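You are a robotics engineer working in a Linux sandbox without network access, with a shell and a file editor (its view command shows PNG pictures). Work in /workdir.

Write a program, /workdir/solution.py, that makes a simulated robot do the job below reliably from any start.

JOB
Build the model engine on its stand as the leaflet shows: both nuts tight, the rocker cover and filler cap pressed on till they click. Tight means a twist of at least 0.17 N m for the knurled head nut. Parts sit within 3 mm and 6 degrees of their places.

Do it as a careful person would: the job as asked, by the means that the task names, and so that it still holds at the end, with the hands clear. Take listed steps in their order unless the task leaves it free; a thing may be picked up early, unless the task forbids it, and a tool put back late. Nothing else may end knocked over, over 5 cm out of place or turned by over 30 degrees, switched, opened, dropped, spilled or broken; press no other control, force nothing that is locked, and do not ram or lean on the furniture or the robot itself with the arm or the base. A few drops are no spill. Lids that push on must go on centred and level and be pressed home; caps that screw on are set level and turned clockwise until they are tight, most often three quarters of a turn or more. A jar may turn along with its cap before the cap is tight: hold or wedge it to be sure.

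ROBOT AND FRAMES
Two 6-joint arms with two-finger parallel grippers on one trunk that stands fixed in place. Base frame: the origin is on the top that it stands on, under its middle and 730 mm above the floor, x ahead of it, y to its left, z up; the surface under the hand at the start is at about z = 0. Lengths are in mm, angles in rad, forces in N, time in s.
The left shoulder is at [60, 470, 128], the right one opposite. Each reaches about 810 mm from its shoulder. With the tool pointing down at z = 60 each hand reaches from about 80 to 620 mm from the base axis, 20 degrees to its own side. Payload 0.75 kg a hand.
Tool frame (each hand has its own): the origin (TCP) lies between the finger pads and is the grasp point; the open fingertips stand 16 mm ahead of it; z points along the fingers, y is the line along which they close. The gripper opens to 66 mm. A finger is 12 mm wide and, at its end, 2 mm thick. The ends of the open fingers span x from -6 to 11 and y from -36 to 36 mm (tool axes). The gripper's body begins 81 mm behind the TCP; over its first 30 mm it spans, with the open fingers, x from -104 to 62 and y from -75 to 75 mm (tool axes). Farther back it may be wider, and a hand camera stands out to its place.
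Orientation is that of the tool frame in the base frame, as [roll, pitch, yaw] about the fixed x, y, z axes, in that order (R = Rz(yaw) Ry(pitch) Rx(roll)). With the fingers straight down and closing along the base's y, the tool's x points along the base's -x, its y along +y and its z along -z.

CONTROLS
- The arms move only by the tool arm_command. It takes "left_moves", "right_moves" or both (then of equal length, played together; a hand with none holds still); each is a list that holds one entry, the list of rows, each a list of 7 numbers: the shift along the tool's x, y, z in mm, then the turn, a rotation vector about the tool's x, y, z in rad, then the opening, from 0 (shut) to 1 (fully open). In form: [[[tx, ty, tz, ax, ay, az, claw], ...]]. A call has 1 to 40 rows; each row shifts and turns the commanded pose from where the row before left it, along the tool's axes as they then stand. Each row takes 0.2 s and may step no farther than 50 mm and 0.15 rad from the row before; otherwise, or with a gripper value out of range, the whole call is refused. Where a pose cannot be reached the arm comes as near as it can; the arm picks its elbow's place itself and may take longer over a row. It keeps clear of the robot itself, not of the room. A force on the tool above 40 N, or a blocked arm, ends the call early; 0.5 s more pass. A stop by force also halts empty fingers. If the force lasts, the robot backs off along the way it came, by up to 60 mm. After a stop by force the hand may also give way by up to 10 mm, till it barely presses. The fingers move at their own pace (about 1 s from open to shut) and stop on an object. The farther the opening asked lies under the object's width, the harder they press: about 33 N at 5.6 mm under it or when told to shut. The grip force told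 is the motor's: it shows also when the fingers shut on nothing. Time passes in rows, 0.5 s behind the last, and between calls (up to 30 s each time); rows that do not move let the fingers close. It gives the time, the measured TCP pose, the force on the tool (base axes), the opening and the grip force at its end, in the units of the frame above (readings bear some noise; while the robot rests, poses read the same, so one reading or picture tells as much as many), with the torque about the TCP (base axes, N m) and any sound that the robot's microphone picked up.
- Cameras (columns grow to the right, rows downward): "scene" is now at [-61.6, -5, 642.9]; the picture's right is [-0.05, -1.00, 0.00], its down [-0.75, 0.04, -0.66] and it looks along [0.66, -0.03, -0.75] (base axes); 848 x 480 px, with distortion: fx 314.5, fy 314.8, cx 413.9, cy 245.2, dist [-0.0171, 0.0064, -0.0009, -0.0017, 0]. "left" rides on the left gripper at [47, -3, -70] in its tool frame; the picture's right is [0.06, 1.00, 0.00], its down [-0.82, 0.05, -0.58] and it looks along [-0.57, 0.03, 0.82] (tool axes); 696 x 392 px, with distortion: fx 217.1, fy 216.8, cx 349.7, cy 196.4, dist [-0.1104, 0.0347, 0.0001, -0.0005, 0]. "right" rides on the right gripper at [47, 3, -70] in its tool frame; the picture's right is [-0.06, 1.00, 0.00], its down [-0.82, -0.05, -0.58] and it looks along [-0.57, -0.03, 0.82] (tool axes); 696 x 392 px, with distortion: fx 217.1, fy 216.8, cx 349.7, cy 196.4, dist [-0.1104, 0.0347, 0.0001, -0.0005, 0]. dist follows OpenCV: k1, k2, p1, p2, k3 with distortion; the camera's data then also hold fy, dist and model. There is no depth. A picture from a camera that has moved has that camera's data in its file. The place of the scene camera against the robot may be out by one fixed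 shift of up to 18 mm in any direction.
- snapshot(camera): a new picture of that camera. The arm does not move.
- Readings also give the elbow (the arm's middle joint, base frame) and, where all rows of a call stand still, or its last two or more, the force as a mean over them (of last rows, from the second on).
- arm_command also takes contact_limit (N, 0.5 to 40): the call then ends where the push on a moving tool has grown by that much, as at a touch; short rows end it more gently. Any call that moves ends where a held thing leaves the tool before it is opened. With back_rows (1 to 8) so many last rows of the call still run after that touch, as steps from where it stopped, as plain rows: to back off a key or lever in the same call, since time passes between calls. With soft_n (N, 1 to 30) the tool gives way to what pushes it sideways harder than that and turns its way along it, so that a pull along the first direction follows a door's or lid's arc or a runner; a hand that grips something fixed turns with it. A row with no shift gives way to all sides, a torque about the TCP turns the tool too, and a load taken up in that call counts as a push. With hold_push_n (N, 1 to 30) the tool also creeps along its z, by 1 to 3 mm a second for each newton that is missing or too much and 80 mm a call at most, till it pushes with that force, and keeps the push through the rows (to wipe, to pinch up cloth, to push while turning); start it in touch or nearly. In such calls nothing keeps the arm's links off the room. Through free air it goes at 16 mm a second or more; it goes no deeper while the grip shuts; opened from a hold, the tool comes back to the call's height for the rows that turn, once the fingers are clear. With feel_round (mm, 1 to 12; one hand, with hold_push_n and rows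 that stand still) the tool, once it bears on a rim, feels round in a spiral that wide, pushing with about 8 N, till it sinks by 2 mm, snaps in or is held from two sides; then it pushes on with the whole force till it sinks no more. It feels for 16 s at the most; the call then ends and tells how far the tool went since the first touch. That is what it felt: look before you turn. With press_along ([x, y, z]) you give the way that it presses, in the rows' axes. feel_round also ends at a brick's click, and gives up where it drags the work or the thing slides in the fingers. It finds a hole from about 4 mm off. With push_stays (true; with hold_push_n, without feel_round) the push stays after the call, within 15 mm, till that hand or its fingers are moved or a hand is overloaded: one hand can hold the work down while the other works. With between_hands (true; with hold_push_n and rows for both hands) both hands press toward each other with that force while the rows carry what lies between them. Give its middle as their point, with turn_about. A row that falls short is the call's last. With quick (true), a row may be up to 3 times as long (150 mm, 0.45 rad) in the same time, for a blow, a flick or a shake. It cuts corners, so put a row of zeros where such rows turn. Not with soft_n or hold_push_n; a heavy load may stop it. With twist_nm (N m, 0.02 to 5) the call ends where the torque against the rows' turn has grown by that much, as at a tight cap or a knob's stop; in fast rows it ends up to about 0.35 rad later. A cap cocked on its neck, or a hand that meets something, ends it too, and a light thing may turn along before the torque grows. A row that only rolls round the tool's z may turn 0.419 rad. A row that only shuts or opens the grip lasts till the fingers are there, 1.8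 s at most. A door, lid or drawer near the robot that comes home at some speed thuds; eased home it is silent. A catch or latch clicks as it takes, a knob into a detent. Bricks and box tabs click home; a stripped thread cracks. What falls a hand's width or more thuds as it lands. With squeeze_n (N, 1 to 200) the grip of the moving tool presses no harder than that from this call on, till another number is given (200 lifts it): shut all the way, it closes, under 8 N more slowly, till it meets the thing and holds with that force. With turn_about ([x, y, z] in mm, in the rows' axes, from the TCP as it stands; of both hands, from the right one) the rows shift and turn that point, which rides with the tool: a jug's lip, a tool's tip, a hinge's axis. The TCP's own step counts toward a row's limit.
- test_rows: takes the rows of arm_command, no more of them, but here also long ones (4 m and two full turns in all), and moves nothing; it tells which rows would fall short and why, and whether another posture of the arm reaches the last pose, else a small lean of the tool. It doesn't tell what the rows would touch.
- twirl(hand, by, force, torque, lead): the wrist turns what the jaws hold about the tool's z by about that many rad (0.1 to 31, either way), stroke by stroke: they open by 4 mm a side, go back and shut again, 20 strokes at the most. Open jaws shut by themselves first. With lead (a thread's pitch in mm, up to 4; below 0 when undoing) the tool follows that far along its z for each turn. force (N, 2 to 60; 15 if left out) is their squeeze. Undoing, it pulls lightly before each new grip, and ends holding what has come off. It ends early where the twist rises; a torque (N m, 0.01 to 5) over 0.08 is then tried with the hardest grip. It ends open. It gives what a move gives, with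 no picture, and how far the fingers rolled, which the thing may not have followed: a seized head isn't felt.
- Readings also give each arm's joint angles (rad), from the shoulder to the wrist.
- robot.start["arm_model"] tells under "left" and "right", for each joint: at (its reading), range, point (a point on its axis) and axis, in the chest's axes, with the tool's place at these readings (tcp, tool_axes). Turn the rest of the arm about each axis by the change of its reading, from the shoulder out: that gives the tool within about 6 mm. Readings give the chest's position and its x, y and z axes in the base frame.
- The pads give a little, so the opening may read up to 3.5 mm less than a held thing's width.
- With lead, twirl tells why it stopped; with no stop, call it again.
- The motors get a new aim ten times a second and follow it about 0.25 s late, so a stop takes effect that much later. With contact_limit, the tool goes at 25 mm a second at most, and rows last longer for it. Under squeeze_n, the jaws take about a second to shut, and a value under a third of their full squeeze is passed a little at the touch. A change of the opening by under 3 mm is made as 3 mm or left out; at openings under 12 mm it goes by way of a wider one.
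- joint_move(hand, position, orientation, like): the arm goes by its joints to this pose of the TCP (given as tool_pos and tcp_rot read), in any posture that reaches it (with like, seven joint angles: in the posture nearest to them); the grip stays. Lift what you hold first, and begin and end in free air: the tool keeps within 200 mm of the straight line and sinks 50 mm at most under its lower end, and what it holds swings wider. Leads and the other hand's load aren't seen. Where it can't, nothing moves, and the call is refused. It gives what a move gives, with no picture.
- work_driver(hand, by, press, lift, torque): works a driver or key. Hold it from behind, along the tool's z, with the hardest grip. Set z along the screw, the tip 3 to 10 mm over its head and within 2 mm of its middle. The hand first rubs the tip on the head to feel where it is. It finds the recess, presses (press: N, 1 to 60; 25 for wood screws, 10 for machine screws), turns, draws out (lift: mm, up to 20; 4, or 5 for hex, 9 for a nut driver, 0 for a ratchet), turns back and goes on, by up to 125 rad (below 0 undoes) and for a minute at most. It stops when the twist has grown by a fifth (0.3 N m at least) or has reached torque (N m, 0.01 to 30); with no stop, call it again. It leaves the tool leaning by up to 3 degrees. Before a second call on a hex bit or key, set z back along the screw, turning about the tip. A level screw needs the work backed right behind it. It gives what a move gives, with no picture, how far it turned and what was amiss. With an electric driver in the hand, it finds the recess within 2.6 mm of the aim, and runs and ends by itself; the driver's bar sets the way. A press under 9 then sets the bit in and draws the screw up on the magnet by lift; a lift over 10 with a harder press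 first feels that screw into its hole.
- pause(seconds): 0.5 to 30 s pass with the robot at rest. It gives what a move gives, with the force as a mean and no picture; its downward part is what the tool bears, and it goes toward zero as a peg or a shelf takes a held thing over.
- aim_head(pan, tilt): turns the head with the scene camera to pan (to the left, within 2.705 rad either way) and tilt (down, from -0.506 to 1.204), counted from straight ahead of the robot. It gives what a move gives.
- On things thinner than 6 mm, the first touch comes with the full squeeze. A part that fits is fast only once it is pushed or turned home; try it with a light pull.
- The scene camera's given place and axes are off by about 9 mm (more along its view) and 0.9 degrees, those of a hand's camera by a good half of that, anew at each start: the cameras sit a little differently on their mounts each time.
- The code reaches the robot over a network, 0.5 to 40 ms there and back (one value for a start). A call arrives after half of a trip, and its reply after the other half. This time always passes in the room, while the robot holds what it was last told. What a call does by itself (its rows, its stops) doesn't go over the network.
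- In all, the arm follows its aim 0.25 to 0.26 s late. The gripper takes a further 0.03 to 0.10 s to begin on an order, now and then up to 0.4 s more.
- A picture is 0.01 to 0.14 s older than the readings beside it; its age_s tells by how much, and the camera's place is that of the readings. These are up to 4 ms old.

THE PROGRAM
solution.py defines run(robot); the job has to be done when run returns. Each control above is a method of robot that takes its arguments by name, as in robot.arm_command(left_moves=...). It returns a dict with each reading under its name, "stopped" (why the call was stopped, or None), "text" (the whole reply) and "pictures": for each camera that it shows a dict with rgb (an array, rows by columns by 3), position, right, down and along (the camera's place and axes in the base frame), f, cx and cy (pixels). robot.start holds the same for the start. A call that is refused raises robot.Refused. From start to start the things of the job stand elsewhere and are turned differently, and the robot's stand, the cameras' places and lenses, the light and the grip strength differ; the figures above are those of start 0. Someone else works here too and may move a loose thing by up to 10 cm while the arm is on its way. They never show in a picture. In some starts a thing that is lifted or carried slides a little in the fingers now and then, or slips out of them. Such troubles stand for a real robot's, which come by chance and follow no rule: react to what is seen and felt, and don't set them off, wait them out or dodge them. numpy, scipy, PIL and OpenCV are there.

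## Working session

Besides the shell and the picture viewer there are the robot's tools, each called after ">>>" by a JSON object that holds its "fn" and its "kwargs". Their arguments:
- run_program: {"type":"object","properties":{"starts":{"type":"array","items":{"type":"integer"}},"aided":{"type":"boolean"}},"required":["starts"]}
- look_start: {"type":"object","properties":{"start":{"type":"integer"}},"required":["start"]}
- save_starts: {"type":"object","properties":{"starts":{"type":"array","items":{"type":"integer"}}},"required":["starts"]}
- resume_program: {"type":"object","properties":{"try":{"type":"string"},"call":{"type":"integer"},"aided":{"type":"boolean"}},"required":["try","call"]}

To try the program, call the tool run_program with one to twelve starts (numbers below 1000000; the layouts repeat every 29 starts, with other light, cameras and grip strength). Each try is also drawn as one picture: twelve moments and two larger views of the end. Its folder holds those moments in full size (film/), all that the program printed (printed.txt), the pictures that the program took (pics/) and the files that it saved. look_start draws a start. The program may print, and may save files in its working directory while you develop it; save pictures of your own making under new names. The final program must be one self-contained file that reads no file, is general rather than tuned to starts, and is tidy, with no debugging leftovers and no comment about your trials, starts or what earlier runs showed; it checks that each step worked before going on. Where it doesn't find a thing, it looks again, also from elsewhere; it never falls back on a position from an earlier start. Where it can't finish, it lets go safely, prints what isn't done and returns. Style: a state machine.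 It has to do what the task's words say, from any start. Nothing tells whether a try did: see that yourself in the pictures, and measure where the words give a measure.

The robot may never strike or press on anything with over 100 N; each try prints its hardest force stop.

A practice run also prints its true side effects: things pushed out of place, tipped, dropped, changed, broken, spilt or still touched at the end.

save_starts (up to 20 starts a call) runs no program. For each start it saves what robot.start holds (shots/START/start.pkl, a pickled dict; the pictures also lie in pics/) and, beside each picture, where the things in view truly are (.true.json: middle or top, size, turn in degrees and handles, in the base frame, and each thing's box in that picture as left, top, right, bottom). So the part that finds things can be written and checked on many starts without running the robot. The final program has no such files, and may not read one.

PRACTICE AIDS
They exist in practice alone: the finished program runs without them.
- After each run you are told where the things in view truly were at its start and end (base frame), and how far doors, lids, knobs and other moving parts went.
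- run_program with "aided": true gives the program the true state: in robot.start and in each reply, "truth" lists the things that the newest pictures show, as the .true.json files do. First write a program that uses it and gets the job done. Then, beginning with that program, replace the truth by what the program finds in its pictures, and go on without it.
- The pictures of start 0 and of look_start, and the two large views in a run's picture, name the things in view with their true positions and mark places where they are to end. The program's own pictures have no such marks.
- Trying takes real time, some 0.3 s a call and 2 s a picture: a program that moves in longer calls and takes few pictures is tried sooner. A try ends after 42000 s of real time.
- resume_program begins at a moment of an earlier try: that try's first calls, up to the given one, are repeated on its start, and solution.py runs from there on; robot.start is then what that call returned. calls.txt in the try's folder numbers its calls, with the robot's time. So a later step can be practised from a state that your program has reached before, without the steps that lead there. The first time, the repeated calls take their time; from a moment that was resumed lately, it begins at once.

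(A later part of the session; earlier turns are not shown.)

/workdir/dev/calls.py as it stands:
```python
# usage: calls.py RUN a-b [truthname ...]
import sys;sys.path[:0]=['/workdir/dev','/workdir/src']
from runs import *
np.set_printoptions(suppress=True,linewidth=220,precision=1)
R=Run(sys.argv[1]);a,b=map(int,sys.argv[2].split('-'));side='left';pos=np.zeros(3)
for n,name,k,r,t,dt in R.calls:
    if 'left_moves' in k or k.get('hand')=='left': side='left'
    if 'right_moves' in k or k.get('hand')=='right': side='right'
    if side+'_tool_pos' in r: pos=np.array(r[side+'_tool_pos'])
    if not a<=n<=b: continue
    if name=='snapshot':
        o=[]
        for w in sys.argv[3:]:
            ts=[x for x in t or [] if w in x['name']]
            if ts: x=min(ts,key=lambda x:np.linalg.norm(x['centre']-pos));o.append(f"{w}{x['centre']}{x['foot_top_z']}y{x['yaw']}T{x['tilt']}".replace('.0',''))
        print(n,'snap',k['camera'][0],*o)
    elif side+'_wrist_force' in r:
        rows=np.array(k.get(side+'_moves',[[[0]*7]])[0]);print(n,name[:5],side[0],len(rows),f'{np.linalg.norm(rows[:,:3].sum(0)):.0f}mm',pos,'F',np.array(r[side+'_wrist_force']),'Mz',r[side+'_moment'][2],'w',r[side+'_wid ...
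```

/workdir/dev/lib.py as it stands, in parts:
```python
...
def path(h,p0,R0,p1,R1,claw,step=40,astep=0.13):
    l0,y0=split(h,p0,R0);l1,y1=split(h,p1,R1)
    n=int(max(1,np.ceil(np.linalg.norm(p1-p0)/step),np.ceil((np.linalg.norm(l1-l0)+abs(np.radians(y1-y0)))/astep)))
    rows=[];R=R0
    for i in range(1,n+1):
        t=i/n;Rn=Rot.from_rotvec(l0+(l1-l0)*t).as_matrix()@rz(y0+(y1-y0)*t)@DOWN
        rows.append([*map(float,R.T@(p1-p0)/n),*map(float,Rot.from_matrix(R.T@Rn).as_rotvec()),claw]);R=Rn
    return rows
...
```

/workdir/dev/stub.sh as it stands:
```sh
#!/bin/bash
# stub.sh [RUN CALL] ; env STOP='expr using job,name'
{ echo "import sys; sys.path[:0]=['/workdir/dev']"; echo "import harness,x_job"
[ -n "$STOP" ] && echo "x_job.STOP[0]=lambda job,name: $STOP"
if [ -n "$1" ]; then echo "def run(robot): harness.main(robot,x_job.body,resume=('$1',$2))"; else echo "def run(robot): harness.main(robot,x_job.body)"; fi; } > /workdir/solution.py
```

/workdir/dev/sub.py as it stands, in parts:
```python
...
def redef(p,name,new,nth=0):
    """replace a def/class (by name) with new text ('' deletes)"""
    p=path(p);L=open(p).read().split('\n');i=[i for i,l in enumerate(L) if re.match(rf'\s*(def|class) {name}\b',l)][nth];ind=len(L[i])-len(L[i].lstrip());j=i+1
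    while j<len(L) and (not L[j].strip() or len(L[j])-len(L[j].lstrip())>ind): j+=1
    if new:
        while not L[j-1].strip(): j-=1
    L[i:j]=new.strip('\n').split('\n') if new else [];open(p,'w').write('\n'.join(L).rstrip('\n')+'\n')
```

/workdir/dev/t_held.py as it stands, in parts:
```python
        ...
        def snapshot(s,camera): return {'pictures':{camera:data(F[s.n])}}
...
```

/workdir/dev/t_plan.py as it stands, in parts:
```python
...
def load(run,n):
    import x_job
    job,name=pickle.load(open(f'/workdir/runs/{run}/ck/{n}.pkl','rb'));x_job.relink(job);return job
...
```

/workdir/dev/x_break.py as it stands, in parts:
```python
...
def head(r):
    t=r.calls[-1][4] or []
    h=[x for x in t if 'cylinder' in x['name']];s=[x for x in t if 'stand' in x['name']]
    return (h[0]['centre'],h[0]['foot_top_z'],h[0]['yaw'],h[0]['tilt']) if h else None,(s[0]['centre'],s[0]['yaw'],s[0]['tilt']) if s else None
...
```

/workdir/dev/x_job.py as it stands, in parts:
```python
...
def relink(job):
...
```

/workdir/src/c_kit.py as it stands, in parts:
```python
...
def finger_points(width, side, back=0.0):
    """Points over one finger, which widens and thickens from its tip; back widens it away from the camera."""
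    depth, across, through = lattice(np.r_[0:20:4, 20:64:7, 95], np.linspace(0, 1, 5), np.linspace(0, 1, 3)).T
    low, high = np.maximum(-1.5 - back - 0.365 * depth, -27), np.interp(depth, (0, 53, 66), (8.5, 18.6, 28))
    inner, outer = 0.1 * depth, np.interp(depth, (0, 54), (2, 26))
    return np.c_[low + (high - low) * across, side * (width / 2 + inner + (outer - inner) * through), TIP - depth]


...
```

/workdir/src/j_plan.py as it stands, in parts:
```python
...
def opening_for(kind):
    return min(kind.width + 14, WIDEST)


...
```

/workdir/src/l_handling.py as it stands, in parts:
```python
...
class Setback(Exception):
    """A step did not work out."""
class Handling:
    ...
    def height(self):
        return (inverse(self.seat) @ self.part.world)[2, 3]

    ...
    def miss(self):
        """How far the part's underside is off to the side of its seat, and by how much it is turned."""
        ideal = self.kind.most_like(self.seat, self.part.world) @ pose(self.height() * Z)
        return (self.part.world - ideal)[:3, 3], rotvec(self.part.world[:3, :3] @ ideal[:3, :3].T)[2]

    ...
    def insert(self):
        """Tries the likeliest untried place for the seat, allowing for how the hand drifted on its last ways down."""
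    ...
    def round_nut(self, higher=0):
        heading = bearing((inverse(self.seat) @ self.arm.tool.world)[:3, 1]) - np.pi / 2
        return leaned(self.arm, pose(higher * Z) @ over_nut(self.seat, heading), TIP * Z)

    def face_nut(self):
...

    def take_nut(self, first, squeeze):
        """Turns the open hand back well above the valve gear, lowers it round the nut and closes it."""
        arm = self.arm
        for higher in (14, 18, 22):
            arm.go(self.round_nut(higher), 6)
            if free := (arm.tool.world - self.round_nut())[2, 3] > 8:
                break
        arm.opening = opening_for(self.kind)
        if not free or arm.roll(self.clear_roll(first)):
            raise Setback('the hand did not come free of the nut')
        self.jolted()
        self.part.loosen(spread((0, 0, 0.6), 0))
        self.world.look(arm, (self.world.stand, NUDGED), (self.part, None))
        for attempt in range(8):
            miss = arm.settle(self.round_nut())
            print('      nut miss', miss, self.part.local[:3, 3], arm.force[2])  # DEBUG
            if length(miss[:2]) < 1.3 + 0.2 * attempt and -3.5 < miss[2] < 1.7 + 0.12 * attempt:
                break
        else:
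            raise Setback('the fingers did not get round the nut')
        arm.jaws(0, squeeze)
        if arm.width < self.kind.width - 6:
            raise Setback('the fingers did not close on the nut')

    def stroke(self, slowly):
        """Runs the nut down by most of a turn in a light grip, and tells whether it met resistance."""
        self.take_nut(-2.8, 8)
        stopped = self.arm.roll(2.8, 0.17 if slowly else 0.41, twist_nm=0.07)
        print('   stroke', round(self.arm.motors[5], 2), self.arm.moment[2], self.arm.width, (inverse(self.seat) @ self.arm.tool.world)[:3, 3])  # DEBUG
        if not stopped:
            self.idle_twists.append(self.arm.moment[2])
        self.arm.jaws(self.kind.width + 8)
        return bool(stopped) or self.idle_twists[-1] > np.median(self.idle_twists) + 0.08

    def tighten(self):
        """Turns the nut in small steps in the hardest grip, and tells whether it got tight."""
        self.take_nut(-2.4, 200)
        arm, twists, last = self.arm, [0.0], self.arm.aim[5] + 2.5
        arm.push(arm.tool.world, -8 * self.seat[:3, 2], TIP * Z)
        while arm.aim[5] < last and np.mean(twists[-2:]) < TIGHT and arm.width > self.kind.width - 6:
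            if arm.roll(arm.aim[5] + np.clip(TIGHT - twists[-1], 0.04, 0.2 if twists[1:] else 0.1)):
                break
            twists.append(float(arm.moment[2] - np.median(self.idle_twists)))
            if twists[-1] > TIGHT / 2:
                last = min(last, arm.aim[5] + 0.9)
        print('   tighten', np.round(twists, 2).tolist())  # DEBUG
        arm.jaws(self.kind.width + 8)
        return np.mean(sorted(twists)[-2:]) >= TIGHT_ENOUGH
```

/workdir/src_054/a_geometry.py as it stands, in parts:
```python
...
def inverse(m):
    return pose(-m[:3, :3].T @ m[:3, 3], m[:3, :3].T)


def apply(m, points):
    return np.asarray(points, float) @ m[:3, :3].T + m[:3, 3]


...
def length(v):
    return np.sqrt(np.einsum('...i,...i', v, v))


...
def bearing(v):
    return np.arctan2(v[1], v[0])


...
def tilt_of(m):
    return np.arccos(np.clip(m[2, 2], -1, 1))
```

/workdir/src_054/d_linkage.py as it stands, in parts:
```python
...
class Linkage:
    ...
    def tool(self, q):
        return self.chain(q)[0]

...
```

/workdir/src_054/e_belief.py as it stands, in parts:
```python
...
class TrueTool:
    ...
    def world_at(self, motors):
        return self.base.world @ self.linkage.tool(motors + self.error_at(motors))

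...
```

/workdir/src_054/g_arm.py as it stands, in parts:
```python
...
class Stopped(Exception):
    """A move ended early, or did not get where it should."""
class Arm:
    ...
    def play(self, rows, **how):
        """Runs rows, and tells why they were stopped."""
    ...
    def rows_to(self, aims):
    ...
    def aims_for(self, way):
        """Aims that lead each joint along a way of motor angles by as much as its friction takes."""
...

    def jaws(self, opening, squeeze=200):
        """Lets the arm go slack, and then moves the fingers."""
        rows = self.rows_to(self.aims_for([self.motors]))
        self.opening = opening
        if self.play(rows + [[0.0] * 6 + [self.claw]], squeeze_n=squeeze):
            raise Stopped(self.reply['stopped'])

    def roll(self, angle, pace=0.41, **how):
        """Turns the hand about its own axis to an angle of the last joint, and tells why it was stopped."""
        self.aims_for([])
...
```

```bash
cd /workdir && cat > /tmp/t.py <<'E'
import sys,pickle;sys.path[:0]=['/workdir/dev','/workdir/src']
import x_job
from m_job import *
np.set_printoptions(suppress=True,precision=2,linewidth=200)
R='runs/058_start445'
calls,views=pickle.load(open(R+'/rec.pkl','rb'))
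for c in calls:
    if 821<=c[0]<=831 and 'left_tool_pos' in c[3]: print(c[0],c[1],c[3]['left_joint angles'],c[3]['left_moment'],c[3]['left_finger_force'],{k:v for k,v in c[2].items() if 'moves' not in k})
job,_=pickle.load(open(R+'/ck/830.pkl','rb'));x_job.relink(job);h=job.handling;arm=h.arm
C={c[0]:c for c in calls}
for n,wd in ((825,36.7),(826,23),(829,23),(829,31)):
    T=inverse(h.seat)@arm.tool.world_at(np.array(C[n][3]['left_joint angles'])[[0,1,3,4,5,6]])
    P=apply(T,np.vstack([finger_points(wd,s) for s in(-1,1)]));low=P[P[:,2]<7.5]
    print(n,wd,T[:3,3],'closing',bearing(T[:3,1])/DEG,'tilt',180-tilt_of(T)/DEG,'lowest',P[:,2].min(),'nearest rail',low[low[:,0].argmin()])
E
python3 /tmp/t.py; grep -h "   stroke" runs/05[018]*/log.txt | sed 's/[][]//g' | awk '{printf "%d\n",$NF}' | sort -n | uniq -c | tr '\n' ';'; ls runs/058_start445/pics | sort -n | tail -22 | tr '\n' ' '
```

```text
821 arm_command [0.937, 0.771, 0.0, 0.632, -0.024, 1.763, 0.005] [0.03, 0.06, 0.05] 0.1 {}
822 arm_command [0.937, 0.757, 0.0, 0.66, -0.028, 1.744, 2.78] [0.08, 0.03, -0.04] 0.1 {}
824 arm_command [0.93, 0.744, 0.0, 0.721, -0.028, 1.686, 2.78] [0.06, 0.02, -0.04] 0.0 {}
825 arm_command [0.932, 0.745, 0.0, 0.74, -0.024, 1.679, 2.78] [-0.05, -0.03, 0.02] 0.1 {}
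826 arm_command [0.932, 0.742, 0.0, 0.752, -0.028, 1.669, 2.78] [0.06, 0.01, -0.01] 9.0 {'squeeze_n': 8}
827 arm_command [0.932, 0.742, 0.0, 0.752, -0.026, 1.665, 2.321] [-0.03, -0.22, -0.07] 9.0 {'twist_nm': 0.07}
829 joint_move [0.932, 0.742, 0.0, 0.752, -0.026, 1.665, 2.328] [-0.01, -0.1, 0.14] 8.5 {'hand': 'left', 'position': [388.18160044121385, 36.6766295972244, 146.57477410279796], 'orientation': [-3.113478979523027, 0.011911780209447054, -1.7504942634647893]}
830 arm_command [0.927, 0.728, 0.0, 0.744, -0.028, 1.67, 2.32] [-0.01, 0.08, 0.06] 0.0 {'squeeze_n': 200}
831 arm_command [0.93, 0.763, 0.0, 0.656, -0.026, 1.742, 2.323] [0.0, -0.07, -0.04] 0.0 {}
      5 17;      4 18;     19 19;     82 20;    138 21;    153 22;     99 23;     29 24;     10 25;      2 26;847_scene.json 847_scene.png 849_right.json 849_right.png 851_right.json 851_right.png 853_right.json 853_right.png 855_right.json 855_right.png 859_right.json 859_right.png 866_left.json 866_left.png 876_left.json 876_left.png 883_left.json 883_left.png 891_left.json 891_left.png 900_left.json 900_left.png Traceback (most recent call last):
  File "/tmp/t.py", line 14, in <module>
    print(n,wd,T[:3,3],'closing',bearing(T[:3,1])/DEG,'tilt',180-tilt_of(T)/DEG,'lowest',P[:,2].min(),'nearest rail',low[low[:,0].argmin()])
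                                                                                                                         ~~~~~~~~~~~~~~~^^
ValueError: attempt to get argmin of an empty sequence
```

```bash
cd /workdir && sed -n 1,60p src/g_arm.py; sed -i 's/arm.tool.world_at(np.array(C\[n\]\[3\]\[.left_joint angles.\])\[\[0,1,3,4,5,6\]\])/(arm.read(C[n][3]),arm.tool.world)[1]/' /tmp/t.py; python3 /tmp/t.py | tail -4
```

```text
from f_picture import *
# ----------------------------------------------------------------------------
# One arm: moving it in spite of friction, and what it feels
# ----------------------------------------------------------------------------


def camera_pose(data):
    axes = Rotation.from_matrix(np.array([data['right'], data['down'], data['along']]).T).as_matrix()
    return pose(data['position'], axes)


class Stopped(Exception):
    """A move ended early, or did not get where it should."""


class Arm:
    STIFFNESS = np.array([70, 250, 215, 80, 75, 12]) * 1e3
    BAND, BAND_PER_LEVER = np.array([3, 4, 7, 3, 1.5, 4.5]) / 1e3, np.array([0, 6, 0, 0, 0, 0]) / 1e3
    DROOP_PER_LEVER = np.array([0, -11, -11, 0, 0, 0]) / 1e3
    LEAST_RUN = np.array([8, 0, 0, 12, 12, 16]) / 1e3
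    WRIST_REACH, ELBOW_ASIDE, TOUCH = 601.0, 545.0, 6.0
    MAST, MAST_ASIDE = np.array([-60.0, 0.0]), 95.0
    WIGGLE, WIGGLE_FORCE = 1.2, 1.2
    CREEP = 0.2  # how far the hand drifts outward in a step down

    def __init__(self, robot, side, belief):
        start = robot.start
        self.robot, self.side = robot, side
        self.linkage = Linkage(start['arm_model'][side], np.array(start['chest position']))
        self.tool = TrueTool(belief, self.linkage)
        self.heard = ''
        self.read(start)
        self.mount = inverse(self.reading) @ camera_pose(start['pictures'][side])
        self.camera = Frame(belief, self.tool, self.mount, spread((3, 3, 7), 0.35))
        self.aim, self.aim_known = self.motors, False
        self.bias, self.rows_run = np.zeros(6), 0
        self.opening, self.calibrated = WIDEST, False

    def read(self, reply):
        self.reply = reply
        self.stands_at(pose(reply[self.side + '_tool_pos'],
                            Rotation.from_euler('xyz', reply[self.side + '_tcp_rot']).as_matrix()))
        self.width = reply[self.side + '_width']
        self.force, self.moment = (np.array(reply[self.side + name]) for name in ('_wrist_force', '_moment'))
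        self.heard += str(reply.get('heard') or '')

    def stands_at(self, reading):
        self.reading, self.motors = reading, self.linkage.angles(reading)
        self.tool.moved_to(self.motors)

    def strain(self, world):
        """How near a pose lies to the arm's limits: 0 when easy, over 1 when out of reach."""
        q = self.tool.motors_for(world)
        wrist = apply(world, -self.linkage.links[2] * Z)
        stretch = length(wrist - self.linkage.shoulder)
        to_mast = length(np.linspace(self.linkage.shoulder, wrist, 25)[:, :2] - self.MAST).min()
        elbow = self.linkage.shoulder[1] + self.linkage.links[0] * np.sin(q[1]) * np.sin(q[0])
        room = ((self.WRIST_REACH - stretch) / 25, (self.ELBOW_ASIDE + elbow) / 30, (to_mast - self.MAST_ASIDE) / 30,
                (2.75 - q[2]) / 0.3, (2.0 - abs(q[3])) / 0.5, (2.15 - q[4]) / 0.05, (q[4] - 0.2) / 0.3,
                (2.95 - abs(q[5])) / 0.4)
825 36.7 [ 0.75  0.3  19.18] closing 101.49838356690675 tilt 0.26162736971997447 lowest 2.5849055128183984 nearest rail [-12.7   20.18   6.72]
826 23 [ 1.01 -0.03 17.17] closing 101.51018429966265 tilt 0.20065898594069154 lowest 0.627632963505949 nearest rail [-11.07  13.12   4.66]
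829 23 [ 0.49 -0.4  17.08] closing 75.56796534473771 tilt 0.050893738902431096 lowest 0.5684486020128965 nearest rail [-12.28 -12.89   4.58]
829 31 [ 0.49 -0.4  17.08] closing 75.56796534473771 tilt 0.050893738902431096 lowest 0.5668742519859364 nearest rail [-13.28 -16.76   4.58]
```

```bash
cd /workdir && grep -n "^ *8\(2[6-9]\|3[01]\) " runs/058_start445/calls.txt; cat > dev/x_boom.py <<'E'
import pickle
C={c[0]:c for c in pickle.load(open('/workdir/runs/058_start445/rec.pkl','rb'))[0]}
def show(tag,r): print(tag,r['clock'],r['left_tool_pos'],r['left_wrist_force'],r['left_moment'],r['left_width'],r['left_finger_force'],r.get('heard'),r.get('stopped'))
def row(robot,claw,n=1,**k): return robot.arm_command(left_moves=[[[0.]*6+[claw]]*n],**k)
def same(robot):
    print(C[830][2]);show('same',robot.arm_command(**C[830][2]));show('pause',robot.pause(seconds=1))
def split(robot):
    show('pause',robot.pause(seconds=3));show('hard',row(robot,0,2,squeeze_n=200));show('open',row(robot,31/66))
def soft(robot):
    show('soft',robot.arm_command(**dict(C[830][2],squeeze_n=8)));show('pause',robot.pause(seconds=1))
E
cat > solution.py <<'E'
import sys; sys.path[:0]=['/workdir/dev']
import x_boom
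def run(robot): x_boom.show('start',robot.start);x_boom.same(robot)
E
```

```text
826:826 886.1 s arm_command
827:827 887.2 s arm_command
828:828 887.3 s test_rows
829:829 888.0 s joint_move
830:830 889.1 s arm_command
831:831 890.4 s arm_command
```

>>> {"fn": "resume_program", "kwargs": {"try": "058_start445", "call": 829, "aided": true}}

```text
start 445: the program ran to its end; ended at 891 s after 2 calls; force stops 0; side effects: engine radiator on the floor; engine block broken; cylinder head broken; oil filter is still touched; picture: runs/059_start445/film.png
truly, at the start (base frame, mm): engine display stand middle [405.0, -30.0, 70.0], turned 95.0 degrees; model engine block middle [477.0, 165.0, 30.0], turned -90.0 degrees; model piston middle [467.0, 349.0, 10.0], turned 1.0 degrees; model piston middle [541.0, 286.0, 12.0], turned -168.0 degrees; model piston middle [218.0, -52.0, 21.0], turned 65.0 degrees; model piston middle [242.0, 173.0, 21.0], turned 54.0 degrees; model head gasket middle [392.0, 165.0, 19.0], turned -90.0 degrees; model cylinder head middle [461.0, -252.0, 28.0], turned -90.0 degrees; model air cleaner middle [259.0, -400.0, 18.0], turned -180.0 degrees; model exhaust stack middle [335.0, -375.0, 39.0], turned 38.0 degrees; model radiator core middle [452.0, 283.0, 54.0], turned -90.0 degrees; model oil filter middle [315.0, 267.0, 26.0], turned -76.0 degrees; knurled head nut middle [277.0, -113.0, 16.0], turned -80.0 degrees; knurled head nut middle [246.0, -344.0, 16.0], turned -23.0 degrees; model rocker cover middle [490.0, -378.0, 21.0], turned 123.0 degrees; model filler cap middle [310.0, -271.0, 16.0], turned -132.0 degrees
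truly, at the end (base frame, mm): engine display stand middle [388.0, -18.0, 70.0], turned 95.0 degrees; model engine block middle [-8547.0, 7949.0, -60668.0], turned -108.0 degrees; model piston middle [526.0, 36.0, 19.0], turned -113.0 degrees; model piston middle [183.0, 24.0, 10.0], turned -94.0 degrees; model piston middle [195.0, -8.0, 14.0], turned -47.0 degrees; model piston middle [178.0, 4.0, 12.0], turned -179.0 degrees; model head gasket middle [388.0, -10.0, 54.0], turned -86.0 degrees; model cylinder head middle [-8554.0, 8950.0, -60711.0], turned 94.0 degrees; model air cleaner middle [261.0, -403.0, 18.0], turned -180.0 degrees; model exhaust stack middle [348.0, -423.0, 18.0], turned -21.0 degrees; model radiator core middle [-1331.0, -226.0, -723.0], turned 130.0 degrees; model oil filter middle [131.0, -393.0, 91.0], turned 144.0 degrees; knurled head nut middle [347.0, 769.0, 8.0], turned -28.0 degrees; knurled head nut middle [392.0, -66.0, 124.0], turned 128.0 degrees; model rocker cover middle [492.0, -381.0, 21.0], turned 123.0 degrees; model filler cap middle [312.0, -274.0, 16.0], turned -132.0 degrees
start 888.0 [387.1, 37.7, 132.4] [-0.5, 0.4, 0.1] [0.0, -0.14, 0.12] 20.7 8.2 None None
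{'left_moves': [[[-0.8164734679086649, 0.6127530745243916, -2.088635327361999, 0.0015186243952286312, 0.0010577448017318023, 0.004323392375276828, 0.0], [0.0, 0.0, 0.0, 0.0, 0.0, 0.0, 0.4696969696969697]]], 'squeeze_n': 200}
same 889.1 [390.2, 39.6, 142.6] [1.3, -1.5, 1.6] [0.05, 0.06, 0.06] 30.6 0.1 crash, crash, thud, thud, thud, thud None
pause 890.6 [390.2, 39.6, 142.6] [1.5, -0.8, 1.4] [0.04, 0.07, 0.04] 30.6 0.0 thud, thud, thud, thud None
```

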